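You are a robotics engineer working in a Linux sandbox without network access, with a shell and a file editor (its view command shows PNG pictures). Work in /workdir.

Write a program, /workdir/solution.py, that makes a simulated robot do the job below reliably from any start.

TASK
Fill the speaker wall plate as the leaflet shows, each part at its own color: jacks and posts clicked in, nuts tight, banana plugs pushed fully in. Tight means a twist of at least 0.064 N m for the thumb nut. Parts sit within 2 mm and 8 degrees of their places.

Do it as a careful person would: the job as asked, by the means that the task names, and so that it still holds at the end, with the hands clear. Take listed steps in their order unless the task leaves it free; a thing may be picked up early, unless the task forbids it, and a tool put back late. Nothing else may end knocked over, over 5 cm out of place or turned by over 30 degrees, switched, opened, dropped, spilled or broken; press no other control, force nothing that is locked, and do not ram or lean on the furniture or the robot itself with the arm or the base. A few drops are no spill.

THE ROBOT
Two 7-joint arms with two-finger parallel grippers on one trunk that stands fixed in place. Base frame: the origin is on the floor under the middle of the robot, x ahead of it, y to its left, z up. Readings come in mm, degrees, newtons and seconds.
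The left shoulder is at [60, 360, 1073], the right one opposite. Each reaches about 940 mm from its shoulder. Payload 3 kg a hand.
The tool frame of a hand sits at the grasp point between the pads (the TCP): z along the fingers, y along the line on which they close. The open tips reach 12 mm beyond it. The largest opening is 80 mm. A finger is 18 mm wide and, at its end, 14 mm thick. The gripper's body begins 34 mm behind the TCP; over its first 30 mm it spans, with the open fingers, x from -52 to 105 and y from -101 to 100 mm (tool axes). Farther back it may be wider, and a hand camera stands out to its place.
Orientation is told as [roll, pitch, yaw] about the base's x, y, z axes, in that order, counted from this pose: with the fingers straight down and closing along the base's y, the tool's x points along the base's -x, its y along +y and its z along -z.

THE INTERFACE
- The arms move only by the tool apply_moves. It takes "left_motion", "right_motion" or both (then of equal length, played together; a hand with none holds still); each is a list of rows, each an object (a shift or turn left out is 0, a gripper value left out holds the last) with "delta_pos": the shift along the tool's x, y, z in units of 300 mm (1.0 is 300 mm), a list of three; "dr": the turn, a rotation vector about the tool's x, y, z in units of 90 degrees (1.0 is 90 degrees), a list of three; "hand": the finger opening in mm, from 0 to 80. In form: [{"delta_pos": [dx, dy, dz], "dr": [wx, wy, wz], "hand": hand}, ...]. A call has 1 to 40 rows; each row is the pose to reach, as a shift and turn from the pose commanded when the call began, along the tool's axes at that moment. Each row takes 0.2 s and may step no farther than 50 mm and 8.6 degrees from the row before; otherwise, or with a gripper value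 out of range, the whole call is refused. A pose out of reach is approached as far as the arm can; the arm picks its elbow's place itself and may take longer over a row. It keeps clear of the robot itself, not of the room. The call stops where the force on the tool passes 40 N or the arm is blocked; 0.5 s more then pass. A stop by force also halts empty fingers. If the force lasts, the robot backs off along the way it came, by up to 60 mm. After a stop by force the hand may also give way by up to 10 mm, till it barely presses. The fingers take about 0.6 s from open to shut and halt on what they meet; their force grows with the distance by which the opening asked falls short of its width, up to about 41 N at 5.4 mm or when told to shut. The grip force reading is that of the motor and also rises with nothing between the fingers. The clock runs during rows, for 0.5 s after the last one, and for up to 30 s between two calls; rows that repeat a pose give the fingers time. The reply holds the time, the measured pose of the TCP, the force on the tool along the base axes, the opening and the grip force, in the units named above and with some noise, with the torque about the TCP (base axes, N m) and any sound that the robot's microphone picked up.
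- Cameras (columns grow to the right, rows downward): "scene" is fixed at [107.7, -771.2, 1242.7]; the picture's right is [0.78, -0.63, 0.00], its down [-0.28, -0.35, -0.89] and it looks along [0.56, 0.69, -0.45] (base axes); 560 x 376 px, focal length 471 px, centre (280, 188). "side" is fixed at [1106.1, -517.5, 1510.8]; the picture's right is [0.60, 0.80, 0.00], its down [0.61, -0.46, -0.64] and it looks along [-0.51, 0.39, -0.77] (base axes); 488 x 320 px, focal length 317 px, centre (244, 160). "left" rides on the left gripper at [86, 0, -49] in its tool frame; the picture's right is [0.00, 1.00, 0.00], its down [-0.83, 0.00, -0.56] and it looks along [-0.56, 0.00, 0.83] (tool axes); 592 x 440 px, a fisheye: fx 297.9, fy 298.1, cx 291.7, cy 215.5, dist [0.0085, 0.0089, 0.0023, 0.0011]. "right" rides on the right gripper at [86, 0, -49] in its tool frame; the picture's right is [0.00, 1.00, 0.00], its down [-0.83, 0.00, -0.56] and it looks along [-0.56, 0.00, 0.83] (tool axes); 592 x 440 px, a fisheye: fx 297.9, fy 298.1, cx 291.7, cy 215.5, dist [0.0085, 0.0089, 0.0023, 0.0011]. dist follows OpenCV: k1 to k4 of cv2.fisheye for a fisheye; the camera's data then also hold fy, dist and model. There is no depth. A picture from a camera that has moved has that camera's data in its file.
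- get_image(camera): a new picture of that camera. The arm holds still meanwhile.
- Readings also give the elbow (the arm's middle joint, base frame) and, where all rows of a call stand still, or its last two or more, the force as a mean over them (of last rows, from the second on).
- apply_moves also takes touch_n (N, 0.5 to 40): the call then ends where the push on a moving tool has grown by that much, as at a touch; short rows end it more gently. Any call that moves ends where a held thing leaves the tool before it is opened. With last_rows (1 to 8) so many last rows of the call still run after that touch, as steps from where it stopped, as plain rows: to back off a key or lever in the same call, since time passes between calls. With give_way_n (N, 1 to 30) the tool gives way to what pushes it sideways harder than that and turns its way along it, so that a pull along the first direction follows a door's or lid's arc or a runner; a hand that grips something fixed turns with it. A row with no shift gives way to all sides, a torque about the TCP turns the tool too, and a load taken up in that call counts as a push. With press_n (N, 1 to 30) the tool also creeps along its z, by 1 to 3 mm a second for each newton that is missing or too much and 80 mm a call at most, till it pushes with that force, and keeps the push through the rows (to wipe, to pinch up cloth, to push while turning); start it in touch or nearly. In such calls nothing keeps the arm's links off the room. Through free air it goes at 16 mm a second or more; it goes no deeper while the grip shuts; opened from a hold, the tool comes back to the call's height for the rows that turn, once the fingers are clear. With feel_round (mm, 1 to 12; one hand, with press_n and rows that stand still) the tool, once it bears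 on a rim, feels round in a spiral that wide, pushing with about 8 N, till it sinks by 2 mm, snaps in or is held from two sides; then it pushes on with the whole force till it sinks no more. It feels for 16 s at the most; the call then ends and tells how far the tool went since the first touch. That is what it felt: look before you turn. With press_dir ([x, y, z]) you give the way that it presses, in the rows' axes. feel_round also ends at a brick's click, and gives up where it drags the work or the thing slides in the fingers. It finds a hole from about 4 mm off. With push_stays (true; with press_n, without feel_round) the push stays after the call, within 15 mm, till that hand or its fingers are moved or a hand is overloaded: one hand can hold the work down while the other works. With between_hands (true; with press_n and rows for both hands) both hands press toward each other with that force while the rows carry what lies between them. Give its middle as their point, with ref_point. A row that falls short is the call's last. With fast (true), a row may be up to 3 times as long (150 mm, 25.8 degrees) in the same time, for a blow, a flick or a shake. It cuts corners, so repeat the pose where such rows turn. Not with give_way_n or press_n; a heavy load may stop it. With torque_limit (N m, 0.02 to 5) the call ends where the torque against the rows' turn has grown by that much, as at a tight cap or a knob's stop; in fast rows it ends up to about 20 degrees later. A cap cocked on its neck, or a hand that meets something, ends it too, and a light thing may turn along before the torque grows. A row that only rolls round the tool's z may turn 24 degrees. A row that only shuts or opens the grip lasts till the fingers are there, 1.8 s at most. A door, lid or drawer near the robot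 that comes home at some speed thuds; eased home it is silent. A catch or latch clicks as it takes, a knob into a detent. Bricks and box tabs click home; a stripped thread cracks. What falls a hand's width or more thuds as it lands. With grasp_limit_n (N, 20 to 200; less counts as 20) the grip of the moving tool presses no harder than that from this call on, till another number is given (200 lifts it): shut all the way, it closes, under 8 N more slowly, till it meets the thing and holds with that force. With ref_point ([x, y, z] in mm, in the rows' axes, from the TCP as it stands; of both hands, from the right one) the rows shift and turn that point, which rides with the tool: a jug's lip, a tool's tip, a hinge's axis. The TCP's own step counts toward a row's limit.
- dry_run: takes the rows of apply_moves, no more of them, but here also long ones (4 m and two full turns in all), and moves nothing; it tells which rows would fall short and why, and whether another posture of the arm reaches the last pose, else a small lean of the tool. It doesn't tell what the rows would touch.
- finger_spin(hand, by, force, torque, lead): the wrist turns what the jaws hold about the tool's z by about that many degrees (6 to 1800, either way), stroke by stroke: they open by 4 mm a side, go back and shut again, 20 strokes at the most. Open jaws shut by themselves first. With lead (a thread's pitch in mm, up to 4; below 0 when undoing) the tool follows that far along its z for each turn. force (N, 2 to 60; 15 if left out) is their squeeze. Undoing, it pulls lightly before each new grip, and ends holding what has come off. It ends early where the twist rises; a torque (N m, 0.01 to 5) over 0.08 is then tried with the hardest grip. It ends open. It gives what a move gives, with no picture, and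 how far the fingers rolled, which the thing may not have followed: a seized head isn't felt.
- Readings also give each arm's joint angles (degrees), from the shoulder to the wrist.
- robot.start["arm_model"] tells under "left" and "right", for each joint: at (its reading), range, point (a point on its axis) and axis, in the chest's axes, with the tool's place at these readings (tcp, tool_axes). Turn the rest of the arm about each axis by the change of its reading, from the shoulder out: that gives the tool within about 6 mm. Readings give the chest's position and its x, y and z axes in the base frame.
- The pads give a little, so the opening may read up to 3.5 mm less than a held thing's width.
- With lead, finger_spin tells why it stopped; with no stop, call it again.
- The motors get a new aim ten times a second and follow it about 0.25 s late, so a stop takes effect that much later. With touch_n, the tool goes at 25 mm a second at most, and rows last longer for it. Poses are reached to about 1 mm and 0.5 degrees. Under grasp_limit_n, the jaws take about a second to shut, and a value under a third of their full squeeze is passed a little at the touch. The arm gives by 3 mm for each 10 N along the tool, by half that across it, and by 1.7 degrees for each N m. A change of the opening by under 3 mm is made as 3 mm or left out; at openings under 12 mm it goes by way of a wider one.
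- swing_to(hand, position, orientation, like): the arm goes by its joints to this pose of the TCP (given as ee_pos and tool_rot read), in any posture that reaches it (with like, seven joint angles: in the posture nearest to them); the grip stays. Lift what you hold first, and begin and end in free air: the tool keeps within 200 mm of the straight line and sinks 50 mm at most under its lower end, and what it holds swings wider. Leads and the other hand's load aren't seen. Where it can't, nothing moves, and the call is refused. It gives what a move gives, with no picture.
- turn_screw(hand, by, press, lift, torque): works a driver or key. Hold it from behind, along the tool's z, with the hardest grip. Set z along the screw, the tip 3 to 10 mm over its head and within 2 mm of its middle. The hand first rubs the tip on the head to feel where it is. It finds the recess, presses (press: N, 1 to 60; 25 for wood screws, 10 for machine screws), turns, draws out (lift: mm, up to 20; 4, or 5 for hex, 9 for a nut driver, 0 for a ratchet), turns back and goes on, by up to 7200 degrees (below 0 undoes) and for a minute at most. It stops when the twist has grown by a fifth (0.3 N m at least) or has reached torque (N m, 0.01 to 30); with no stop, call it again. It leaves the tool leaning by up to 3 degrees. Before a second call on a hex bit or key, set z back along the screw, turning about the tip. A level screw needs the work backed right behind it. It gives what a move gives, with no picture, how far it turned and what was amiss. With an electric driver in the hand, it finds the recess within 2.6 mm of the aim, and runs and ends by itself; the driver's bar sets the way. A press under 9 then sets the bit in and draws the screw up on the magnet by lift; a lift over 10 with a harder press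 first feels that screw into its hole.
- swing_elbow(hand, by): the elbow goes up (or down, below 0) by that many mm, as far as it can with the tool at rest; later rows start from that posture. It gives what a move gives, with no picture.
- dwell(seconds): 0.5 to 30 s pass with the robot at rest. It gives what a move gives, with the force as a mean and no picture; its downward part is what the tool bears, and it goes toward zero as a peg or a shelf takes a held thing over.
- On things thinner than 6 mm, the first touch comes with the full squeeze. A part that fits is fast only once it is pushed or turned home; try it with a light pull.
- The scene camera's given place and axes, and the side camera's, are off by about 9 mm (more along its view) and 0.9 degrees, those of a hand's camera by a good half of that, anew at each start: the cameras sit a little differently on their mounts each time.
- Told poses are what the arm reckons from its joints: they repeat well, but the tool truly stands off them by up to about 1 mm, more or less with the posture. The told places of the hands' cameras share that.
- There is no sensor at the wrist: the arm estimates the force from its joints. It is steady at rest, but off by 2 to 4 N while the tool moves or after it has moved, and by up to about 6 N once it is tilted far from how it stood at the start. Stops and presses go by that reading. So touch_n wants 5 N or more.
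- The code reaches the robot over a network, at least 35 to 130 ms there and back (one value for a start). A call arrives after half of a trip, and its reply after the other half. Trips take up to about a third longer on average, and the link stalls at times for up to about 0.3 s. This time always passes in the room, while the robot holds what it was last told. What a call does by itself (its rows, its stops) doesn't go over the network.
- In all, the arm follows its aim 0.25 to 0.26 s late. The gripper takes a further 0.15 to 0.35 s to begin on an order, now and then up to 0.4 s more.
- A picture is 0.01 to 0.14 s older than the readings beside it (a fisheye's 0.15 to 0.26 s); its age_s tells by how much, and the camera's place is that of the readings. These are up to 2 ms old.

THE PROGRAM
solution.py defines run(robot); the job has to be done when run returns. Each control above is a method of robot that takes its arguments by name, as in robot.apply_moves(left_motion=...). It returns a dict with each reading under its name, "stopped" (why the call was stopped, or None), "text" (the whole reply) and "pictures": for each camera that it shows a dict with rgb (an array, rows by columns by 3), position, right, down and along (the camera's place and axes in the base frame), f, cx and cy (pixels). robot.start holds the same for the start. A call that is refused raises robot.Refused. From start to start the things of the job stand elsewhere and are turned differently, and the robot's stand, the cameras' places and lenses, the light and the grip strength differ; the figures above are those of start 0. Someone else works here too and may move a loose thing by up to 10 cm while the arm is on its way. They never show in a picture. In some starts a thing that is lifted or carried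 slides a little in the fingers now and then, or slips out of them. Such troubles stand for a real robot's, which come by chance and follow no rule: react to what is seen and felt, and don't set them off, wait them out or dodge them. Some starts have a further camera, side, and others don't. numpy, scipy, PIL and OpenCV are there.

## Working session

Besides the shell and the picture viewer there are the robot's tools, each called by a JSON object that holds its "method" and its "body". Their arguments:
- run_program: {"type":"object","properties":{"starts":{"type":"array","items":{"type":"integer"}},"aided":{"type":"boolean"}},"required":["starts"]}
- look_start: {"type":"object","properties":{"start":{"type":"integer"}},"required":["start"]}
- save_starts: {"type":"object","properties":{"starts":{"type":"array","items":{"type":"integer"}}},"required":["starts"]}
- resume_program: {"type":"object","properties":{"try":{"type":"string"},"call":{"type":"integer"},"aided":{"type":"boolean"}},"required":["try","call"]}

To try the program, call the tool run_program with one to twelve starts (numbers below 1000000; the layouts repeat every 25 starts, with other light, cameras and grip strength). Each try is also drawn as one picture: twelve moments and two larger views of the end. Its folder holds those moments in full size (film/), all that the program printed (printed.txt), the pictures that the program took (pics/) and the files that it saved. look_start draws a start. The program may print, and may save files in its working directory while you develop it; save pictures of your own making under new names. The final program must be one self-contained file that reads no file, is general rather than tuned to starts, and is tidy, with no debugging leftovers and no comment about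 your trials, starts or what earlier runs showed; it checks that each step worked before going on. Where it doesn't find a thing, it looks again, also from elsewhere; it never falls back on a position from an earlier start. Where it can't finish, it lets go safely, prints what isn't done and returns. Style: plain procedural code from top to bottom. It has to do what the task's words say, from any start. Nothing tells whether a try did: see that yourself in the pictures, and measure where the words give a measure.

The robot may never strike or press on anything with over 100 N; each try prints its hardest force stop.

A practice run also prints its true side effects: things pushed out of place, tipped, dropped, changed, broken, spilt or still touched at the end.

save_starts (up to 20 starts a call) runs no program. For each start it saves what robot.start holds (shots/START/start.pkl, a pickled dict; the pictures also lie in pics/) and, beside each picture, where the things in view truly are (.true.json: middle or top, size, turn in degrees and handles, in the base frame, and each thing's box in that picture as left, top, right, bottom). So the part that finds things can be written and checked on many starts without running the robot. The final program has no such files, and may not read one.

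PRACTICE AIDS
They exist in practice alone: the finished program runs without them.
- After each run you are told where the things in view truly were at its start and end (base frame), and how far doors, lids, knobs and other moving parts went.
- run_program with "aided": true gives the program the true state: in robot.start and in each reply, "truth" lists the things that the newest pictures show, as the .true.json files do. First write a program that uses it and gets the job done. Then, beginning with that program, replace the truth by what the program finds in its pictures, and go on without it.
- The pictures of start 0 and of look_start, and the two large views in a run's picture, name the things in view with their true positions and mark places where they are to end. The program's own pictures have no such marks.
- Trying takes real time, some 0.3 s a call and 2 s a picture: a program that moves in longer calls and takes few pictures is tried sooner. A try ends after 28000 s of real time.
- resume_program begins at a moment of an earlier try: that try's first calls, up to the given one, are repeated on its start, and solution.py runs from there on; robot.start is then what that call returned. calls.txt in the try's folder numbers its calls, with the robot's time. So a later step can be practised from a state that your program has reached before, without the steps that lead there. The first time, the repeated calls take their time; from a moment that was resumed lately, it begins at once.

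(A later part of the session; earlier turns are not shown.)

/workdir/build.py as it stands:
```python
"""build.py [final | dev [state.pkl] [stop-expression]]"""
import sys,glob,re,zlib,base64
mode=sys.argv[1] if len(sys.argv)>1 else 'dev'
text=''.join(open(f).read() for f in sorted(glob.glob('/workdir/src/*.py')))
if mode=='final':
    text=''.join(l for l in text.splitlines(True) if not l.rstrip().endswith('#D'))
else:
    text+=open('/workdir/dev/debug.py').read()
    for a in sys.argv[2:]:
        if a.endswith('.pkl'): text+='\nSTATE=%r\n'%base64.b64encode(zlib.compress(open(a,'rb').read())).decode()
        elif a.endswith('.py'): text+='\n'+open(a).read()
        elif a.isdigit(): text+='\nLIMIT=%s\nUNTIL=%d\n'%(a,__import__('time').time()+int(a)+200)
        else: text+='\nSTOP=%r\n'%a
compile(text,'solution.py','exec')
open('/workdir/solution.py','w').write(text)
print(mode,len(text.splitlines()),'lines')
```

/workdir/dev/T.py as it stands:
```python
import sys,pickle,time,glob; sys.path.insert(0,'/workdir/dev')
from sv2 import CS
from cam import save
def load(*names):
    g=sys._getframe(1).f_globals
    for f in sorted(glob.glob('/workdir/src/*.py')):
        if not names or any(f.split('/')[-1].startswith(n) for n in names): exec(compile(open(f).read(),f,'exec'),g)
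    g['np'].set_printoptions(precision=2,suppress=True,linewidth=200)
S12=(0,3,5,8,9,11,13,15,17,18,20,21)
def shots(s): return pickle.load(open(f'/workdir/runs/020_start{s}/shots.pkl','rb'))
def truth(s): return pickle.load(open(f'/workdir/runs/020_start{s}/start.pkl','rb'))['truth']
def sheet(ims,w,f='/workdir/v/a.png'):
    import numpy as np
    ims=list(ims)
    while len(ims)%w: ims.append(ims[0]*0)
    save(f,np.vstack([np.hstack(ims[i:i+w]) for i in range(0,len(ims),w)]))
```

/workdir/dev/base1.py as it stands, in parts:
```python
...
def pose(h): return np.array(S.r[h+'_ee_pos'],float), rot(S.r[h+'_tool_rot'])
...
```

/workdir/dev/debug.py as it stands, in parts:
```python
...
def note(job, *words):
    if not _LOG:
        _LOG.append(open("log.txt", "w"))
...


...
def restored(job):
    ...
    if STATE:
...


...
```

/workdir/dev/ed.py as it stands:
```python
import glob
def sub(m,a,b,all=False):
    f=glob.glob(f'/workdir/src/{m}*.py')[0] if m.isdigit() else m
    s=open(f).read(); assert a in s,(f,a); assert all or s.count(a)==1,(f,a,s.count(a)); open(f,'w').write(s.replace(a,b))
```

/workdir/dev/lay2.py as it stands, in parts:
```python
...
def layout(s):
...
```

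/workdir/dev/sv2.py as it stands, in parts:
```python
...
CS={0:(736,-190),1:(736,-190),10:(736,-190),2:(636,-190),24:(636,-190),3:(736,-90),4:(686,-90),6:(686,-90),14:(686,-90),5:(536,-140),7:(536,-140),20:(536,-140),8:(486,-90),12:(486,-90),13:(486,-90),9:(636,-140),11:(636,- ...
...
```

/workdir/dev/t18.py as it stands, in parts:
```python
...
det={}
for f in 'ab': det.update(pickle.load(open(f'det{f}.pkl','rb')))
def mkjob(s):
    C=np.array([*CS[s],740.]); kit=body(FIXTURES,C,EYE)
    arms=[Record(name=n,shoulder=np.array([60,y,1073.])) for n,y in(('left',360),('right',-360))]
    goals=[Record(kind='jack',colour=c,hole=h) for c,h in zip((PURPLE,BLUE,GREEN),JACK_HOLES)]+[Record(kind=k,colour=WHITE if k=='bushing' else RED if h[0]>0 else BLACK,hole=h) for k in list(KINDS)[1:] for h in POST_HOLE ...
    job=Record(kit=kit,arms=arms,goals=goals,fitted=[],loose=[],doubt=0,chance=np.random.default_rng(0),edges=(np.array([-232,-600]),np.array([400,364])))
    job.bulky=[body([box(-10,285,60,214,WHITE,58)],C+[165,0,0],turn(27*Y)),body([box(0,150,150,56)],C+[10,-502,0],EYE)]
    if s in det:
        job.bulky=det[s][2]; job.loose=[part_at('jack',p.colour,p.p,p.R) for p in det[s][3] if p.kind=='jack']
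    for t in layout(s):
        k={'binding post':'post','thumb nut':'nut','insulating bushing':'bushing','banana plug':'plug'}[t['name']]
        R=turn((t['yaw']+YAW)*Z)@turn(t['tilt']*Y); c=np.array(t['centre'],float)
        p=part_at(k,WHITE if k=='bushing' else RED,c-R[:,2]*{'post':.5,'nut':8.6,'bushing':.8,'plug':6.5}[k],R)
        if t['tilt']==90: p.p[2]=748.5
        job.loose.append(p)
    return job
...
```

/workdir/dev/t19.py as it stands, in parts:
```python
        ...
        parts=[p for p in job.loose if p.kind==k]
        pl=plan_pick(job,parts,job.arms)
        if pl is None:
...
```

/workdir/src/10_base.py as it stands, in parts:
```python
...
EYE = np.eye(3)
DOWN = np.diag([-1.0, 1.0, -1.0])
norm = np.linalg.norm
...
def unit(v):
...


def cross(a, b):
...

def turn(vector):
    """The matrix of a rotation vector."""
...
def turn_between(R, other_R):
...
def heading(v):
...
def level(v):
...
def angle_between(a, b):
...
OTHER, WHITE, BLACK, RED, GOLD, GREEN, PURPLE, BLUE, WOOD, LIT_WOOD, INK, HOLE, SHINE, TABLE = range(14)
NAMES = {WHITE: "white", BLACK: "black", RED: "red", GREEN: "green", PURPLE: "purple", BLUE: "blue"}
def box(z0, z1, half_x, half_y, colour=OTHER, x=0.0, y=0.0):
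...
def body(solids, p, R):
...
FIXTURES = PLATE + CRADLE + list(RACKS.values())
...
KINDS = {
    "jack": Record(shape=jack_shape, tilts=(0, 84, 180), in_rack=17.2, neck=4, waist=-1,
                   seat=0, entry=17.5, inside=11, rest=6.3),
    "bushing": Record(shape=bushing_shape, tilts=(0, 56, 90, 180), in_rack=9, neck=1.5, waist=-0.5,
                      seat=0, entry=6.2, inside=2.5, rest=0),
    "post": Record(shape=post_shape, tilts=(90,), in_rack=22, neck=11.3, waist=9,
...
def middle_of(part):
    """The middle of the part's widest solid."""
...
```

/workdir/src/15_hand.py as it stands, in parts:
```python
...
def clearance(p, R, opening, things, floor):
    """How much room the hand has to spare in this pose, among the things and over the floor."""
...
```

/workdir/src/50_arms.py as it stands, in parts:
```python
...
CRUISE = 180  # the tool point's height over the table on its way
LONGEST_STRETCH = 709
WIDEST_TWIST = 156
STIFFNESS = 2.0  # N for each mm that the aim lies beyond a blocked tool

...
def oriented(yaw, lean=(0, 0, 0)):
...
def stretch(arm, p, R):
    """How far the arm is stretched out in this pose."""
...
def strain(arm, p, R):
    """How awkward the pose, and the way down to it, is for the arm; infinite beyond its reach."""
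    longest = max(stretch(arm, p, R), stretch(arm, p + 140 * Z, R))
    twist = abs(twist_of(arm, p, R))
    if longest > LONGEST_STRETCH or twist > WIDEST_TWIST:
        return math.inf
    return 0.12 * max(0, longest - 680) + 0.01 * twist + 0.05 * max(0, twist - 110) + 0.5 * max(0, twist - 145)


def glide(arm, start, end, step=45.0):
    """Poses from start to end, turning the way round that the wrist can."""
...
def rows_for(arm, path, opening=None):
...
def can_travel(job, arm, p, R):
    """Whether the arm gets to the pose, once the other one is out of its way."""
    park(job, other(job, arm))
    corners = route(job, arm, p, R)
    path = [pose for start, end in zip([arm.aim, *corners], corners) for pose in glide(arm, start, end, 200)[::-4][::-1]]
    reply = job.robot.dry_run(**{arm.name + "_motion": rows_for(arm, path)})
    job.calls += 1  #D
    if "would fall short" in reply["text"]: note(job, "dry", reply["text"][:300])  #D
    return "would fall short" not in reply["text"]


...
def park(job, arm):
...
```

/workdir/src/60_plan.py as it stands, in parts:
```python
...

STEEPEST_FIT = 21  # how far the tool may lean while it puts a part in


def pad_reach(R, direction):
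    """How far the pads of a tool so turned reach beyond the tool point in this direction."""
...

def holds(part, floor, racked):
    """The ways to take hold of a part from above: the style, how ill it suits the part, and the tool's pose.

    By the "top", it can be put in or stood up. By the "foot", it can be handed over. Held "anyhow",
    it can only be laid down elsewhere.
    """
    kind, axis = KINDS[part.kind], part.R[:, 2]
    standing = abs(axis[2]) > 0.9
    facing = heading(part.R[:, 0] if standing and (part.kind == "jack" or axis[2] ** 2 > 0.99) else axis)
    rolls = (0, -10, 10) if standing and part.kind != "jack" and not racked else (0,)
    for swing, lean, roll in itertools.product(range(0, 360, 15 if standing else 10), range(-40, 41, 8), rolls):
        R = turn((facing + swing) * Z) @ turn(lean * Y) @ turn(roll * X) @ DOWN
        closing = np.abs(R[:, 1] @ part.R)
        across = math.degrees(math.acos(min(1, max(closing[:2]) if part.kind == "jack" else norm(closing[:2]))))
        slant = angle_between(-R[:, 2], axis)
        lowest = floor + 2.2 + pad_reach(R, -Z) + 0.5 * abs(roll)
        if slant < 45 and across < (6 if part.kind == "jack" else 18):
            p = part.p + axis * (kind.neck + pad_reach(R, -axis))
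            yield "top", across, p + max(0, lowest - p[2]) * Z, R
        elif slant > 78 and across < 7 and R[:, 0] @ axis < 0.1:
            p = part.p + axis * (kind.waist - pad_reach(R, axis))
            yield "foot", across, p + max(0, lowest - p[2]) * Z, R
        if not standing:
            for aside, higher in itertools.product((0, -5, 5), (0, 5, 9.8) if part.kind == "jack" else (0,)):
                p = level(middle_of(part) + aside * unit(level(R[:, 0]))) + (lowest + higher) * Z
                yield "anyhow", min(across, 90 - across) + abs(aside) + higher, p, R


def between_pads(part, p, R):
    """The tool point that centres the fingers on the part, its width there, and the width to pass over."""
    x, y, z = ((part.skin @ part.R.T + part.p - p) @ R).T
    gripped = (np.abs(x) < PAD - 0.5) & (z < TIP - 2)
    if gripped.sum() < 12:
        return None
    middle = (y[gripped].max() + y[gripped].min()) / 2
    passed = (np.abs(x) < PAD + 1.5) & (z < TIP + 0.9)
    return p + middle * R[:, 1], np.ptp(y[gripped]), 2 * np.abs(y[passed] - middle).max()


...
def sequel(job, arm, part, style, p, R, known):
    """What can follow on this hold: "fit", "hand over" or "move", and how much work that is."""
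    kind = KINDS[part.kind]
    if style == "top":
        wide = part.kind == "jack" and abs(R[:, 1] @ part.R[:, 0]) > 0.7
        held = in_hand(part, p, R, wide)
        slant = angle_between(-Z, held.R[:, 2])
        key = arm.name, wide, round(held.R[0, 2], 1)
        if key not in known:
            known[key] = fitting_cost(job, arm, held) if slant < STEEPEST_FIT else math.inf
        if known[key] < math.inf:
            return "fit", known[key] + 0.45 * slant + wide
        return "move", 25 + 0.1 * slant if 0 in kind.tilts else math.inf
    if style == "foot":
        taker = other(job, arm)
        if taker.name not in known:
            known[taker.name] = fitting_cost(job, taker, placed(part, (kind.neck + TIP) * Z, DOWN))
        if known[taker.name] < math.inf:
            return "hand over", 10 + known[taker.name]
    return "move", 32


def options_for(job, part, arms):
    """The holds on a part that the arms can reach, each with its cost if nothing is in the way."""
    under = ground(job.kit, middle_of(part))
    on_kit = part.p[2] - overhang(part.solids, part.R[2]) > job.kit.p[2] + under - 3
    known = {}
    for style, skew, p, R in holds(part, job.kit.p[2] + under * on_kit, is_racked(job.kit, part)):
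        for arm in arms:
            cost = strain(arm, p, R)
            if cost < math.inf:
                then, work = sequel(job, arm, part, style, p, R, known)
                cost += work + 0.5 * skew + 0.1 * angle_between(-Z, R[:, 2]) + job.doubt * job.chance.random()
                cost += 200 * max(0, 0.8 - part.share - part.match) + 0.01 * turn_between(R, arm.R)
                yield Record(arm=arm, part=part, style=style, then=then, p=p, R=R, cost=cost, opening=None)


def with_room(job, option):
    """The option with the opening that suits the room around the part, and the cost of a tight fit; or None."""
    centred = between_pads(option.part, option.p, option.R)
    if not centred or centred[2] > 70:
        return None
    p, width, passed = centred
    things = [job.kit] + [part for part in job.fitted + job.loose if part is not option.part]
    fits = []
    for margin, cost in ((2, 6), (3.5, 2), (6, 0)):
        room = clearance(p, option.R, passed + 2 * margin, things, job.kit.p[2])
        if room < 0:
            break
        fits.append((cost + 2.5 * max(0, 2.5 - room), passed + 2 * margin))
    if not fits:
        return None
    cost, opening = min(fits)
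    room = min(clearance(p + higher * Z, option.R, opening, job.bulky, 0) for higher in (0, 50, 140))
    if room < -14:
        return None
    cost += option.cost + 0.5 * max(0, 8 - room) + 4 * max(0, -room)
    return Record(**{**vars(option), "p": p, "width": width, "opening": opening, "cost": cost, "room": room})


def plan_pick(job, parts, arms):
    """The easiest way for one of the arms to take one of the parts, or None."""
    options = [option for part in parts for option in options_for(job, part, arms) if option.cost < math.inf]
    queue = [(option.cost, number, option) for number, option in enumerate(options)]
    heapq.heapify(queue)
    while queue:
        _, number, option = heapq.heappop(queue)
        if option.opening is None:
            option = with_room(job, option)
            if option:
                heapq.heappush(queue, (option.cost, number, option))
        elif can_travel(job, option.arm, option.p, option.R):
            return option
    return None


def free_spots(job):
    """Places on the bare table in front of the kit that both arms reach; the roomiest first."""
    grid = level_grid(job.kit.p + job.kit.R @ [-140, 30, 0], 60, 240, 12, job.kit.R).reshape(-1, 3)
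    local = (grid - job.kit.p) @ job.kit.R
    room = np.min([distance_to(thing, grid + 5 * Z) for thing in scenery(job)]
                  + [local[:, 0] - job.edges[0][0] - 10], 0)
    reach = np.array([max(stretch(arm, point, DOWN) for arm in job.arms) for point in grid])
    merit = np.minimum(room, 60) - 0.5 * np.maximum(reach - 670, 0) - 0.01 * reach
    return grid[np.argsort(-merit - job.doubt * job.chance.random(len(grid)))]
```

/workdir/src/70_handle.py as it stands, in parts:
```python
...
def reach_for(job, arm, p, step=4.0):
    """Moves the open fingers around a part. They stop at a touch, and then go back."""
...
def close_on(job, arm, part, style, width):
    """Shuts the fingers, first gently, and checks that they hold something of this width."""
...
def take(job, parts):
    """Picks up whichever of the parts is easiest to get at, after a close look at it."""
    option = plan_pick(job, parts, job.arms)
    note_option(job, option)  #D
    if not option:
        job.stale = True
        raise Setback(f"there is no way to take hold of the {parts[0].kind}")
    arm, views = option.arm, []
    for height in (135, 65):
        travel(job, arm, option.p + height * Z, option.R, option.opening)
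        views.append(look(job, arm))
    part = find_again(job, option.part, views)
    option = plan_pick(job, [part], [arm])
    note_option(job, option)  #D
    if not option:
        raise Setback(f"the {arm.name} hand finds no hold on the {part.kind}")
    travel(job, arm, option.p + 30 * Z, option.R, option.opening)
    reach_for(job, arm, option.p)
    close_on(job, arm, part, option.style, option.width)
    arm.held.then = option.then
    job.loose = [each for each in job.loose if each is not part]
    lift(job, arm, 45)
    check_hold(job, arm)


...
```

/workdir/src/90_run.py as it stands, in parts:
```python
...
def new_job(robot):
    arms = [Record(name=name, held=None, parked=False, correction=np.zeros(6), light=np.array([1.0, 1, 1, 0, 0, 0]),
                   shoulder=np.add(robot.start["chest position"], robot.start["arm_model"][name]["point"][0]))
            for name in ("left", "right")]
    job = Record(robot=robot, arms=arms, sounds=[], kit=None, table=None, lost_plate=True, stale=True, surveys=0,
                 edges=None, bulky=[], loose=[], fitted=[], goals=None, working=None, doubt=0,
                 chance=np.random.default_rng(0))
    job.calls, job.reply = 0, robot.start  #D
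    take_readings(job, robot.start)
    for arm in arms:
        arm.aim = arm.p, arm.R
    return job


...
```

```bash
cd /workdir/dev; python3 - <<'E'
from ed import sub
sub('10','''RACKS = {"bushing": box(0, 9, 16, 95, WOOD, -86, 250), "post": box(0, 19.3, 16, 95, WOOD, -11, 250),
         "jack": box(0, 11, 18, 75, WOOD, 64, 230), "plug": box(0, 19.3, 16, 95, WOOD, 24, -250)}
SLOTS = {"bushing": [(-86, 181 + 46 * i) for i in range(4)], "post": [(-11, 181 + 46 * i) for i in range(4)],
         "jack": [(64, 182.5 + 47.5 * i) for i in range(3)], "plug": [(24, -181 - 46 * i) for i in range(4)]}
''','''RACKS = {"bushing": box(0, 9, 16.3, 95, WOOD, -85.6, 250), "post": box(0, 19.3, 16.3, 95, WOOD, -10.4, 250),
         "jack": box(0, 11, 18.4, 75, WOOD, 64.3, 230), "plug": box(0, 19.3, 16.3, 95, WOOD, 24.4, -250)}
SLOTS = {"bushing": [(-85.6, 181 + 46 * i) for i in range(4)], "post": [(-10.6, 181 + 46 * i) for i in range(4)],
         "jack": [(64.3, 182.5 + 47.5 * i) for i in range(3)], "plug": [(24.4, -181 - 46 * i) for i in range(4)]}
''')
E
cat > f1.py <<'E'
from V import *
from collections import Counter
job=pickle.load(open('/workdir/runs/034_start22/s0164.pkl','rb'))
print(job.kit.p,[(b.p-job.kit.p,b.solids[0].half) for b in job.bulky])
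for p in job.loose: print(p.kind,NAMES[p.colour],p.p-job.kit.p,round(heading(p.R[:,2])))
part=[p for p in job.loose if p.kind=='jack'][0]
O=list(options_for(job,part,job.arms)); print(len(O),Counter((o.arm.name,o.style,o.then) for o in O))
for o in sorted(O,key=lambda o:o.cost)[:15]:
    c=between_pads(part,o.p,o.R)
    print(o.style,'%.0f'%o.cost,o.R[:,2],c and (c[1:],clearance(c[0],o.R,c[2]+4,[job.kit]+[p for p in job.loose if p is not part],740),[clearance(c[0]+h*Z,o.R,c[2]+4,job.bulky,0) for h in (0,50,140)]))
a=job.arms[0]
for lean in range(0,71,10):
    out=unit(level(part.p-a.shoulder)); R=oriented(heading(out),-lean*cross(Z,out)); print(lean,R[:,2],stretch(a,part.p+5*Z,R),stretch(a,part.p+145*Z,R))
E
python3 f1.py; ./lg 034_start22 162 166 250
```

```text
[ 686.12 -190.06  740.7 ] [(array([182.36, -11.18,  -0.  ]), array([ 60.  , 214.16, 147.5 ])), (array([  11.  , -504.07,    0.  ]), array([ 56., 150.,  55.])), (array([ 116.56, -242.7 ,    0.  ]), array([34. , 38. , 22.5]))]
jack purple [207.67 257.2   10.14] 131
bushing white [-121.69  195.63    5.71] 56
bushing white [-118.55  122.86    6.  ] 79
post red [ 29.85 169.58   8.56] 56
bushing white [-177.57  230.85    6.02] 106
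bushing white [130.29 230.52   6.15] 170
nut red [-127.28 -186.12   -0.47] 154
nut red [-169.32  -49.52   -0.24] -51
post red [-10.18 273.16  20.7 ] 129
plug red [  23.73 -319.2    20.32] -86
plug red [  24.33 -227.05   19.87] -90
nut black [ -92.17 -341.06   -0.36] 89
bushing white [-220.49  365.27   10.54] 98
nut black [-173.92 -129.07   -0.44] 122
post black [-10.01 319.45  20.63] 151
plug black [  23.97 -273.48   20.13] -7
post black [-10.69 226.56  21.27] 53
plug black [  24.77 -181.16   20.42] 143
0 Counter()
0 [ 0.  0. -1.] 803.2112177595587 796.1636625123998
10 [ 0.16 -0.06 -0.98] 771.8027088408284 761.0837699039971
20 [ 0.32 -0.11 -0.94] 745.9421778961575 730.2295925967633
30 [ 0.47 -0.17 -0.87] 727.0431737064595 705.1488679753179
40 [ 0.61 -0.21 -0.77] 716.2481375868118 687.270951654034
50 [ 0.72 -0.25 -0.64] 714.2562490260481 677.7248270663437
60 [ 0.82 -0.29 -0.5 ] 721.2004840546124 677.1555134691911
70 [ 0.89 -0.31 -0.34] 736.6226742498994 685.6024669737037
162 t392/1138 mv r 14 [ 652.9 -190.1 813. ] e [ 2.3 0.8 12.3] 0.7 F [-1.9, 0.4, 26.8] o 0.0 {T28} ['heard: snap']
163 t393/1141 mv r 3 [ 653. -190.1 813.2] e [0.1 0. 0.2] 0.2 F [-1.0, -0.4, 2.6] o 0.0 
163 t393/1141 clicked at -0.9
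164 t394/1142 mv r 3 [ 652.6 -190.5 832.5] e [-0.3 -0.4 -0.5] 0.2 F [0.6, -0.4, -0.3] o 0.0 
164 t394/1142 STEP goals 17 held [None, None]
164 t394/1143 SETBACK there is no way to take hold of the jack
164 t394/1143 STEP goals 17 held [None, None]
165 t399/1148 mv r 16 [ 379.7 -489. 1000.5] e [-0.3 1. -0.2] 0.3 F [-0.5, -1.2, 0.0] o 0.0 
166 t403/1151 mv l 15 [532.7 -89.8 881.7] e [-1.2 0.2 -0. ] 0.2 F [-1.4, 1.4, 0.4] o 0.0 
```

```bash
cd /workdir/dev; grep "jack" ../runs/034_start22/log.txt | grep "survey\|again" | cut -c1-120 | head -12; python3 - <<'E'
from T import *
from lay2 import layout
load()
sh=np.array([[60,360,1073.],[60,-360,1073.]])
L=[]
for s in range(25):
    for t in layout(s):
        d=norm(sh-t['centre'],axis=1); L.append((round(d.min()),s,t['name'],t['centre'],tuple(np.array(t['centre'][:2])-CS[s]),t['tilt']))
for l in sorted(L)[::-1][:25]: print(l)
det={}
for f in ('deta.bak','detb.pkl'): det.update(pickle.load(open(f,'rb')))
for s in det: print(s,[(round(norm(sh-p.p,axis=1).min()),(p.p-det[s][0].p).round()[:2].tolist(),round(angle_between(Z,p.R[:,2]))) for p in det[s][3] if p.kind=='jack'])
E
```

```text
52 t148/748 survey blue jack [120.2 114.6   9.8] tilt 81 head -10 share 0.90 match 0.48 
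52 t148/748 survey green jack [150.3 287.3  10.1] tilt 85 head 133 share 0.81 match 0.50 
52 t148/748 survey purple jack [206.1 258.4  10.1] tilt 85 head 131 share 0.73 match 0.45 
57 t184/797 again blue jack [119.1 113.    9.9] tilt 81 head -16 share 0.87 match 0.57 
73 t217/855 again blue jack [-152.3   56.3    9.9] tilt 82 head 25 share 0.90 match 0.57 
113 t294/984 again green jack [149.8 290.    9.9] tilt 83 head 135 share 0.72 match 0.36 
129 t327/1037 again green jack [-165.    64.8   10.1] tilt 79 head 64 share 0.84 match 0.61 
200 t449/1260 survey purple jack [206.8 259.    9.8] tilt 84 head 131 share 0.74 match 0.56 
236 t532/1398 survey purple jack [205.4 258.9  10. ] tilt 85 head 130 share 0.68 match 0.45 
272 t615/1543 survey purple jack [206.7 259.    9.7] tilt 84 head 131 share 0.75 match 0.52 
308 t697/1669 survey purple jack [206.6 259.5   9.7] tilt 85 head 129 share 0.77 match 0.51 
344 t776/1791 survey purple jack [205.5 259.   10.1] tilt 85 head 130 share 0.68 match 0.45 
(918, 16, 'insulating bushing', [872.0, 81.0, 747.0], (np.float64(186.0), np.float64(271.0)), 0)
(906, 15, 'binding post', [828.0, 5.0, 749.0], (np.float64(92.0), np.float64(45.0)), 90)
(904, 10, 'insulating bushing', [873.0, 136.0, 747.0], (np.float64(137.0), np.float64(326.0)), 0)
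(898, 0, 'binding post', [850.0, 81.0, 749.0], (np.float64(114.0), np.float64(271.0)), 90)
(889, 0, 'insulating bushing', [870.0, -192.0, 747.0], (np.float64(134.0), np.float64(-2.0)), 0)
(885, 6, 'insulating bushing', [810.0, -23.0, 747.0], (np.float64(124.0), np.float64(67.0)), 0)
(883, 22, 'insulating bushing', [816.0, 40.0, 747.0], (np.float64(130.0), np.float64(230.0)), 0)
(863, 4, 'insulating bushing', [817.0, 105.0, 747.0], (np.float64(131.0), np.float64(195.0)), 0)
(849, 10, 'binding post', [767.0, -19.0, 749.0], (np.float64(31.0), np.float64(171.0)), 90)
(840, 0, 'binding post', [757.0, 22.0, 749.0], (np.float64(21.0), np.float64(212.0)), 90)
(838, 1, 'insulating bushing', [765.0, 46.0, 747.0], (np.float64(29.0), np.float64(236.0)), 0)
(834, 3, 'thumb nut', [825.0, -432.0, 748.0], (np.float64(89.0), np.float64(-342.0)), 0)
(824, 19, 'insulating bushing', [793.0, -174.0, 747.0], (np.float64(107.0), np.float64(16.0)), 0)
(824, 3, 'binding post', [749.0, 44.0, 749.0], (np.float64(13.0), np.float64(134.0)), 90)
(822, 14, 'insulating bushing', [799.0, 208.0, 747.0], (np.float64(113.0), np.float64(298.0)), 0)
(819, 3, 'insulating bushing', [801.0, 238.0, 747.0], (np.float64(65.0), np.float64(328.0)), 0)
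(814, 10, 'binding post', [725.0, -9.0, 762.0], (np.float64(-11.0), np.float64(181.0)), 0)
(810, 10, 'binding post', [765.0, 127.0, 749.0], (np.float64(29.0), np.float64(317.0)), 90)
(809, 2, 'binding post', [775.0, 166.0, 749.0], (np.float64(139.0), np.float64(356.0)), 90)
(808, 16, 'insulating bushing', [706.0, 1.0, 747.0], (np.float64(20.0), np.float64(191.0)), 0)
(806, 22, 'binding post', [715.0, -21.0, 749.0], (np.float64(29.0), np.float64(169.0)), 90)
(804, 1, 'binding post', [726.0, -48.0, 749.0], (np.float64(-10.0), np.float64(142.0)), 90)
(803, 15, 'insulating bushing', [754.0, 121.0, 747.0], (np.float64(18.0), np.float64(161.0)), 0)
(802, 1, 'binding post', [725.0, 37.0, 762.0], (np.float64(-11.0), np.float64(227.0)), 0)
(799, 14, 'binding post', [714.0, 34.0, 749.0], (np.float64(28.0), np.float64(124.0)), 90)
0 [(940, [134.0, 196.0], 79), (821, [18.0, 136.0], 1), (849, [63.0, 276.0], 0)]
3 [(882, [98.0, 180.0], 85), (869, [100.0, 232.0], 83), (823, [64.0, 278.0], 2)]
5 [(764, [134.0, 172.0], 86), (700, [103.0, 277.0], 84), (746, [136.0, 222.0], 82)]
8 [(668, [141.0, 301.0], 84), (664, [101.0, 209.0], 87), (691, [82.0, 103.0], 1)]
9 [(856, [186.0, 282.0], 84), (812, [107.0, 202.0], 86), (763, [64.0, 230.0], 1)]
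11 [(862, [163.0, 295.0], 82), (777, [94.0, 111.0], 83), (793, [64.0, 228.0], 1)]
13 [(675, [75.0, 135.0], 85), (758, [232.0, 253.0], 83), (623, [65.0, 229.0], 3)]
15 [(879, [129.0, 257.0], 84), (849, [62.0, 135.0], 86), (814, [64.0, 278.0], 1)]
17 [(745, [104.0, 221.0], 84), (804, [133.0, 122.0], 82), (691, [63.0, 278.0], 2)]
18 [(683, [129.0, 65.0], 84), (654, [90.0, 313.0], 83), (759, [188.0, 244.0], 84)]
20 [(753, [141.0, 212.0], 85), (681, [64.0, 230.0], 1), (797, [191.0, 205.0], 89)]
21 [(814, [88.0, 70.0], 82), (759, [91.0, 283.0], 84), (746, [64.0, 230.0], 0)]
```

```bash
cd /workdir/dev; cat far.py | head -40; grep -l dry_run ../runs/*/calls.txt | head -20; python3 - <<'E'
import pickle
s=pickle.load(open('/workdir/runs/020_start0/start.pkl','rb'))
for k,v in s['arm_model']['left'].items(): print(k,v)
E
```

```text
import json,glob,numpy as np
for s in range(25):
    T={}
    for f in glob.glob(f'/workdir/shots/{s}/pics/*.true.json'):
        for t in json.load(open(f))['things']: T[(t['name'],tuple(t['centre']))]=t
    o=[]
    for (n,c),t in T.items():
        dl=np.hypot(c[0]-60,c[1]-360);dr=np.hypot(c[0]-60,c[1]+360)
        if min(dl,dr)>785:o.append('%s(%d,%d) %d/%d t%d'%(n.split()[1],c[0],c[1],dl,dr,t['tilt']))
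    print(s,len(T),o)
../runs/004_start8/calls.txt
../runs/033_start22/calls.txt
../runs/033_start8/calls.txt
../runs/034_start18/calls.txt
../runs/034_start22/calls.txt
../runs/034_start5/calls.txt
at [16.97, -1.29, 5.35, 130.07, 0.15, 51.23, 22.16]
range [[-164.0, 164.0], [-99.0, 99.0], [-164.0, 164.0], [6.0, 174.0], [-164.0, 164.0], [-33.0, 179.0], [-209.0, 119.0]]
point [[60.0, 360.0, 0.0], [60.0, 360.0, 0.0], [53.2, 362.1, 315.9], [129.5, 330.8, 317.8], [454.4, 197.8, 141.6], [454.4, 197.8, 141.6], [535.8, 164.5, 34.6]]
axis [[0.0, 0.0, -1.0], [0.2919, 0.9565, 0.0], [0.0216, -0.0066, -0.9997], [0.3797, 0.9251, 0.0021], [-0.7217, 0.2948, 0.6263], [0.3782, 0.9257, 0.0], [0.0001, -0.0001, 1.0]]
slides [False, False, False, False, False, False, False]
tcp [535.8, 164.5, -65.4]
tool_axes [[-1.0, 0.0011, 0.0001], [0.0011, 1.0, 0.0001], [-0.0001, 0.0001, -1.0]]
```

```bash
cd /workdir/dev; cat > x_dry.py <<'E'
def run(robot):
    job = restored(new_job(robot)); job.kit = body(FIXTURES, np.array([686, -190, 740.]), EYE)
    arm = job.arms[0]
    park(job, job.arms[1])
    out = turn(-19 * Z) @ X
    def ask(p, R):
        corners = [(p + 140 * Z - 150 * out, R), (p + 140 * Z, R), (p, R)]
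        path = [pose for start, end in zip([arm.aim, *corners], corners) for pose in glide(arm, start, end, 200)[::-4][::-1]]
        t = robot.dry_run(**{arm.name + "_motion": rows_for(arm, path)})["text"]
        return t.replace("\n", " ")[:330] if "would fall short" in t else "ok"
    for lean, twist in ((0, 0), (25, 0), (40, 150), (40, -150)):
        R = oriented(-19 + twist, -lean * cross(Z, out))
        for want in (706, 710, 713, 716, 719):
            p = level(arm.shoulder) + 760 * Z + 600 * out
            while stretch(arm, p, R) < want: p = p + 0.25 * out
            note(job, lean, twist, want, p, "%.0f" % stretch(arm, p + 140 * Z, R), ask(p, R))
    global twist_of
    for lean in (0, 40):
        for twist in (158, 162, 166, 172, 179, -158, -162, -166, -172, -179):
            R = oriented(-19 + twist, -lean * cross(Z, out)); p = level(arm.shoulder) + 760 * Z + 600 * out
            while stretch(arm, p, R) < 700: p = p + 0.25 * out
            note(job, lean, twist, p, ask(p, R))
E
cd ..; python3 build.py dev 300 dev/x_dry.py
```

```text
dev 1891 lines
```

{"method": "run_program", "body": {"starts": [22], "aided": true}}

```text
start 22: the program ran to its end; ended at 5 s after 41 calls; force stops 0; side effects: none; picture: runs/035_start22/film.png
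truly, at the start (base frame, mm): insulating bushing middle [567.0, -68.0, 747.0], turned -163.0 degrees; banana plug middle [710.0, -463.0, 767.0], turned -90.0 degrees; insulating bushing middle [564.0, 4.0, 747.0], turned 175.0 degrees; banana plug middle [710.0, -371.0, 767.0], turned -90.0 degrees; insulating bushing middle [508.0, 40.0, 747.0], turned 159.0 degrees; banana plug middle [710.0, -509.0, 767.0], turned -90.0 degrees; insulating bushing middle [816.0, 40.0, 747.0], turned -178.0 degrees; banana plug middle [710.0, -417.0, 767.0], turned -90.0 degrees; binding post middle [675.0, 37.0, 762.0], turned -90.0 degrees; thumb nut middle [512.0, -320.0, 748.0], turned 2.0 degrees; binding post middle [675.0, 129.0, 762.0], turned -90.0 degrees; thumb nut middle [594.0, -532.0, 748.0], turned -78.0 degrees; binding post middle [715.0, -21.0, 749.0], turned -123.0 degrees; thumb nut middle [516.0, -240.0, 748.0], turned -178.0 degrees; binding post middle [675.0, 83.0, 762.0], turned -90.0 degrees; thumb nut middle [558.0, -376.0, 748.0], turned 110.0 degrees
truly, at the end (base frame, mm): insulating bushing middle [567.0, -68.0, 747.0], turned -163.0 degrees; banana plug middle [710.0, -463.0, 767.0], turned -90.0 degrees; insulating bushing middle [564.0, 4.0, 747.0], turned 175.0 degrees; banana plug middle [710.0, -371.0, 767.0], turned -90.0 degrees; insulating bushing middle [508.0, 40.0, 747.0], turned 159.0 degrees; banana plug middle [710.0, -509.0, 767.0], turned -90.0 degrees; insulating bushing middle [816.0, 40.0, 747.0], turned -178.0 degrees; banana plug middle [710.0, -417.0, 767.0], turned -90.0 degrees; binding post middle [675.0, 37.0, 762.0], turned -90.0 degrees; thumb nut middle [512.0, -320.0, 748.0], turned 2.0 degrees; binding post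 middle [675.0, 129.0, 762.0], turned -90.0 degrees; thumb nut middle [594.0, -532.0, 748.0], turned -78.0 degrees; binding post middle [715.0, -21.0, 749.0], turned -123.0 degrees; thumb nut middle [516.0, -240.0, 748.0], turned -178.0 degrees; binding post middle [675.0, 83.0, 762.0], turned -90.0 degrees; thumb nut middle [558.0, -376.0, 748.0], turned 110.0 degrees
```

```bash
cd /workdir; cut -d' ' -f3- runs/035_start22/log.txt | cut -c1-330
```

```text
  mv r 8 [ 379.7 -489.6 1000.6] e [-0.3  0.4  0.6] 0.0 F [0.7, -0.6, -0.7] o 80.0  
0 0 706 [803.28 104.   760.  ] 699 ok
0 0 710 [807.3  102.62 760.  ] 703 ok
0 0 713 [810.13 101.64 760.  ] 706 ok
0 0 716 [812.97 100.67 760.  ] 709 ok
0 0 719 [815.81  99.69 760.  ] 712 ok
25 0 706 [867.81  81.78 760.  ] 687 ok
25 0 710 [871.83  80.4  760.  ] 692 ok
25 0 713 [874.66  79.42 760.  ] 695 ok
25 0 716 [877.74  78.36 760.  ] 698 ok
25 0 719 [880.57  77.39 760.  ] 701 ok
40 150 706 [886.72  75.27 760.  ] 678 left hand would fall short: row 8 (row 8: joint 7 at its end (1 is at the shoulder); short by 8.0 mm and 0.0 degrees; another posture of the arm reaches the last pose)
40 150 710 [890.74  73.89 760.  ] 682 left hand would fall short: row 8 (row 8: joint 7 at its end (1 is at the shoulder); short by 31.0 mm and 0.0 degrees; another posture of the arm reaches the last pose)
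40 150 713 [893.81  72.83 760.  ] 685 left hand would fall short: row 8 (row 8: joint 7 at its end (1 is at the shoulder); short by 55.0 mm and 0.0 degrees; another posture of the arm reaches the last pose)
40 150 716 [896.65  71.85 760.  ] 688 left hand would fall short: row 8 (row 8: joint 7 at its end (1 is at the shoulder); short by 88.0 mm and 0.0 degrees; another posture of the arm reaches the last pose)
40 150 719 [899.72  70.8  760.  ] 691 left hand would fall short: row 7, 8 (row 7: joint 7 at its end (1 is at the shoulder); short by 5.0 mm and 0.0 degrees; another posture of the arm reaches the last pose)
40 -150 706 [886.72  75.27 760.  ] 678 ok
40 -150 710 [890.74  73.89 760.  ] 682 ok
40 -150 713 [893.81  72.83 760.  ] 685 ok
40 -150 716 [896.65  71.85 760.  ] 688 ok
40 -150 719 [899.72  70.8  760.  ] 691 ok
0 158 [797.6  105.96 760.  ] left hand would fall short: row 6, 7 (row 6: joint 7 at its end (1 is at the shoulder); short by 134.0 mm and 0.0 degrees; another posture of the arm reaches the last pose)
0 162 [797.6  105.96 760.  ] left hand would fall short: row 6, 7 (row 6: joint 7 at its end (1 is at the shoulder); short by 150.0 mm and 3.0 degrees; another posture of the arm reaches the last pose)
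0 166 [797.6  105.96 760.  ] left hand would fall short: row 5, 6, 7 (row 5: joint 7 at its end (1 is at the shoulder); short by 5.0 mm and 7.0 degrees; another posture of the arm reaches the last pose)
0 172 [797.6  105.96 760.  ] left hand would fall short: row 5, 6, 7 (row 5: joint 7 at its end (1 is at the shoulder); short by 10.0 mm and 12.0 degrees; another posture of the arm reaches the last pose)
0 179 [797.6  105.96 760.  ] left hand would fall short: row 5, 6, 7 (row 5: joint 7 at its end (1 is at the shoulder); short by 15.0 mm and 19.0 degrees; another posture of the arm reaches the last pose)
0 -158 [797.6  105.96 760.  ] ok
0 -162 [797.6  105.96 760.  ] ok
0 -166 [797.6  105.96 760.  ] ok
0 -172 [797.6  105.96 760.  ] ok
0 -179 [797.6  105.96 760.  ] ok
40 158 [880.81  77.31 760.  ] left hand would fall short: row 7, 8 (row 7: joint 7 at its end (1 is at the shoulder); short by 13.0 mm and 0.0 degrees; another posture of the arm reaches the last pose)
40 162 [880.81  77.31 760.  ] left hand would fall short: row 7, 8 (row 7: joint 7 at its end (1 is at the shoulder); short by 30.0 mm and 0.0 degrees; another posture of the arm reaches the last pose)
40 166 [880.81  77.31 760.  ] left hand would fall short: row 7, 8 (row 7: joint 7 at its end (1 is at the shoulder); short by 48.0 mm and 0.0 degrees; another posture of the arm reaches the last pose)
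40 172 [880.81  77.31 760.  ] left hand would fall short: row 8, 9 (row 8: joint 7 at its end (1 is at the shoulder); short by 79.0 mm and 0.0 degrees; another posture of the arm reaches the last pose)
40 179 [880.81  77.31 760.  ] left hand would fall short: row 8, 9 (row 8: joint 7 at its end (1 is at the shoulder); short by 112.0 mm and 0.0 degrees; another posture of the arm reaches the last pose)
40 -158 [880.81  77.31 760.  ] ok
40 -162 [880.81  77.31 760.  ] ok
40 -166 [880.81  77.31 760.  ] ok
40 -172 [880.81  77.31 760.  ] ok
40 -179 [880.81  77.31 760.  ] ok
```

```bash
cd /workdir/dev; python3 - <<'E'
from ed import sub
sub('50','''LONGEST_STRETCH = 709
WIDEST_TWIST = 156
''','''LONGEST_STRETCH = 717
WIDEST_TWIST = 175
''')
sub('50','''    return 0.12 * max(0, longest - 680) + 0.01 * twist + 0.05 * max(0, twist - 110) + 0.5 * max(0, twist - 145)''',
'''    return (0.12 * max(0, longest - 680) + 2 * max(0, longest - 708)
            + 0.01 * twist + 0.05 * max(0, twist - 110) + 0.5 * max(0, twist - 145))''')
s=open('../src/60_plan.py').read()
a=s.index('def holds('); b=s.index('def between_pads')
s=s[:a]+'''def tool_turns(part, racked):
    """The ways to turn the tool over a part, each with how far its closing line is from being square to it."""
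    axis = part.R[:, 2]
    standing = abs(axis[2]) > 0.9
    facing = heading(part.R[:, 0] if standing and (part.kind == "jack" or axis[2] ** 2 > 0.99) else axis)
    rolls = (0, -10, 10) if standing and part.kind != "jack" and not racked else (0,)
    for swing, lean, roll in itertools.product(range(0, 360, 15 if standing else 10), range(-40, 41, 8), rolls):
        R = turn((facing + swing) * Z) @ turn(lean * Y) @ turn(roll * X) @ DOWN
        closing = np.abs(R[:, 1] @ part.R)
        yield R, math.degrees(math.acos(min(1, max(closing[:2]) if part.kind == "jack" else norm(closing[:2]))))


def lowest(R, floor):
    """How low the tool point may be over the floor."""
    return floor + 2.2 + pad_reach(R, -Z) + 29 * abs(R[2, 1])


def square_holds(part, floor, racked):
    """Holds across the part's axis: the style, how ill it suits the part, and the tool's pose.

    By the "top", the part can be put in or stood up. By the "foot", it can be handed over.
    """
    kind, axis = KINDS[part.kind], part.R[:, 2]
    for R, across in tool_turns(part, racked):
        slant = angle_between(-R[:, 2], axis)
        if slant < 45 and across < (6 if part.kind == "jack" else 18):
            style, p = "top", part.p + axis * (kind.neck + pad_reach(R, -axis))
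        elif slant > 78 and across < 7 and R[:, 0] @ axis < 0.1:
            style, p = "foot", part.p + axis * (kind.waist - pad_reach(R, axis))
        else:
            continue
        yield style, across, p + max(0, lowest(R, floor) - p[2]) * Z, R


def rough_holds(part, floor, racked):
    """Holds in which a lying part can only be laid down elsewhere."""
    heights = (0, 5, 9.8) if part.kind == "jack" else (0,)
    for R, across in tool_turns(part, racked) if abs(part.R[2, 2]) < 0.9 else ():
        for aside, higher in itertools.product((0, -3.5, 3.5, -7, 7, -12, 12), heights):
            p = level(middle_of(part) + aside * unit(level(R[:, 0]))) + (lowest(R, floor) + higher) * Z
            yield "anyhow", min(across, 90 - across) + abs(aside) + higher, p, R


'''+s[b:]
open('../src/60_plan.py','w').write(s)
sub('60','def options_for(job, part, arms):','def options_for(job, part, arms, holds):')
sub('60','''    return "move", 32
''','''    return "move", DETOUR
''')
sub('60','''STEEPEST_FIT = 21  # how far the tool may lean while it puts a part in
''','''STEEPEST_FIT = 21  # how far the tool may lean while it puts a part in
DETOUR = 32  # the cost of laying a part down on the way, in the scale on which holds are compared
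''')
sub('60','''    cost += option.cost + 0.5 * max(0, 8 - room) + 4 * max(0, -room)
''','''    cost += option.cost + 0.5 * max(0, 8 - room) + 4 * max(0, -room)
    cost += 12 * sum(norm(p - tried.p) < 3 and turn_between(option.R, tried.R) < 15 for tried in job.failures)
''')
s=open('../src/60_plan.py').read()
a=s.index('def plan_pick('); b=s.index('def free_spots')
s=s[:a]+'''def ranked_options(job, parts, arms):
    """The ways in which one of the arms has room to take one of the parts, the easiest first."""
    queue, numbers = [], itertools.count()
    for holds, dearest in ((square_holds, DETOUR), (rough_holds, math.inf)):
        queue += [(option.cost, next(numbers), option) for part in parts
                  for option in options_for(job, part, arms, holds)]
        heapq.heapify(queue)
        while queue and queue[0][0] < dearest:
            option = heapq.heappop(queue)[2]
            if option.opening:
                yield option
            elif option := with_room(job, option):
                heapq.heappush(queue, (option.cost, next(numbers), option))


def first_in_reach(job, options):
    """The first of the options whose pose its arm gets to, or None. Skips the like of those that it doesn't."""
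    refused = []
    for option in options:
        if all(option.arm is not each.arm or turn_between(option.R, each.R) > 12 or norm(option.p - each.p) > 8
               for each in refused):
            if can_travel(job, option.arm, option.p, option.R):
                return option
            refused.append(option)
        if len(refused) > 60:
            break
    return None


'''+s[b:]
open('../src/60_plan.py','w').write(s)
sub('70','plan_pick(job, parts, job.arms)','first_in_reach(job, ranked_options(job, parts, job.arms))')
sub('70','plan_pick(job, [part], [arm])','first_in_reach(job, ranked_options(job, [part], [arm]))')
sub('70','''    reach_for(job, arm, option.p)
    close_on(job, arm, part, option.style, option.width)
''','''    job.failures.append(option)
    reach_for(job, arm, option.p)
    close_on(job, arm, part, option.style, option.width)
    job.failures.pop()
''')
sub('90','working=None, doubt=0,','working=None, failures=[], doubt=0,')
sub('t18.py','doubt=0,','doubt=0,failures=[],')
sub('t19.py','plan_pick(job,parts,job.arms)','next(ranked_options(job,parts,job.arms),None)')
sub('t18.py',"for f in 'ab': det.update(pickle.load(open(f'det{f}.pkl','rb')))","for f in 'ab': det.update(pickle.load(open(f'det{f}.pkl','rb')))\ndet[22]=(0,0,pickle.load(open('/workdir/runs/034_start22/s0052.pkl','rb')).bulky,pickle.load(open('/workdir/runs/034_start22/s0052.pkl','rb')).loose)")
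E
(python3 t19.py 22,0,15,9 > a.log &  python3 t19.py 16,10,6,3 > b.log; wait; cat a.log b.log)
```

```text
22 14s jack213,250 l move/any sk10 lean40 tw157 room19.3/14 o33/20 | bushing130,230 l fit/top sk0 lean16 tw11 room10.2/51 o33/21 | post31,172 l move/any sk80 lean0 tw8 room1.0/125 o59/32
0 13s jack125,191 l move/any sk75 lean40 tw146 room2.0/69 o48/34 | bushing134,-2 r fit/top sk0 lean16 tw149 room5.3/-3 o33/21 | post22,215 l move/any sk70 lean0 tw22 room2.7/132 o56/44
15 17s post[95 42]@-37 NONE
9 41s post[ 21 239]@-100 NONE | post[ 21 286]@-133 NONE
Counter({('bushing', 'fit'): 16, ('nut', 'fit'): 16, ('plug', 'fit'): 16, ('jack', 'move'): 8, ('post', 'move'): 7, ('post', 'fit'): 5, ('jack', 'fit'): 3, ('jack', 'hand over'): 1, ('post', 'hand over'): 1})
16 18s post20,266 l move/any sk70 lean0 tw16 room3.5/102 o54/32 | post11,130 r move/any sk60 lean0 tw58 room5.4/65 o55/40
10 8s bushing137,326 l fit/top sk10 lean19 tw-32 room17.5/79 o35/22
6 16s bushing-73,-49 r fit/top sk10 lean13 tw-30 room1.8/198 o35/22 | bushing124,67 r fit/top sk0 lean8 tw-6 room0.5/12 o33/21 | post27,264 l move/any sk30 lean0 tw5 room3.5/103 o31/19
3 17s post20,275 l move/any sk70 lean0 tw6 room3.8/104 o54/32 | post16,131 l move/any sk70 lean0 tw-76 room1.9/69 o56/44
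Counter({('nut', 'fit'): 16, ('plug', 'fit'): 16, ('bushing', 'fit'): 15, ('post', 'move'): 8, ('post', 'hand over'): 4, ('post', 'fit'): 4, ('jack', 'move'): 2, ('bushing', 'move'): 1, ('jack', 'fit'): 1})
```

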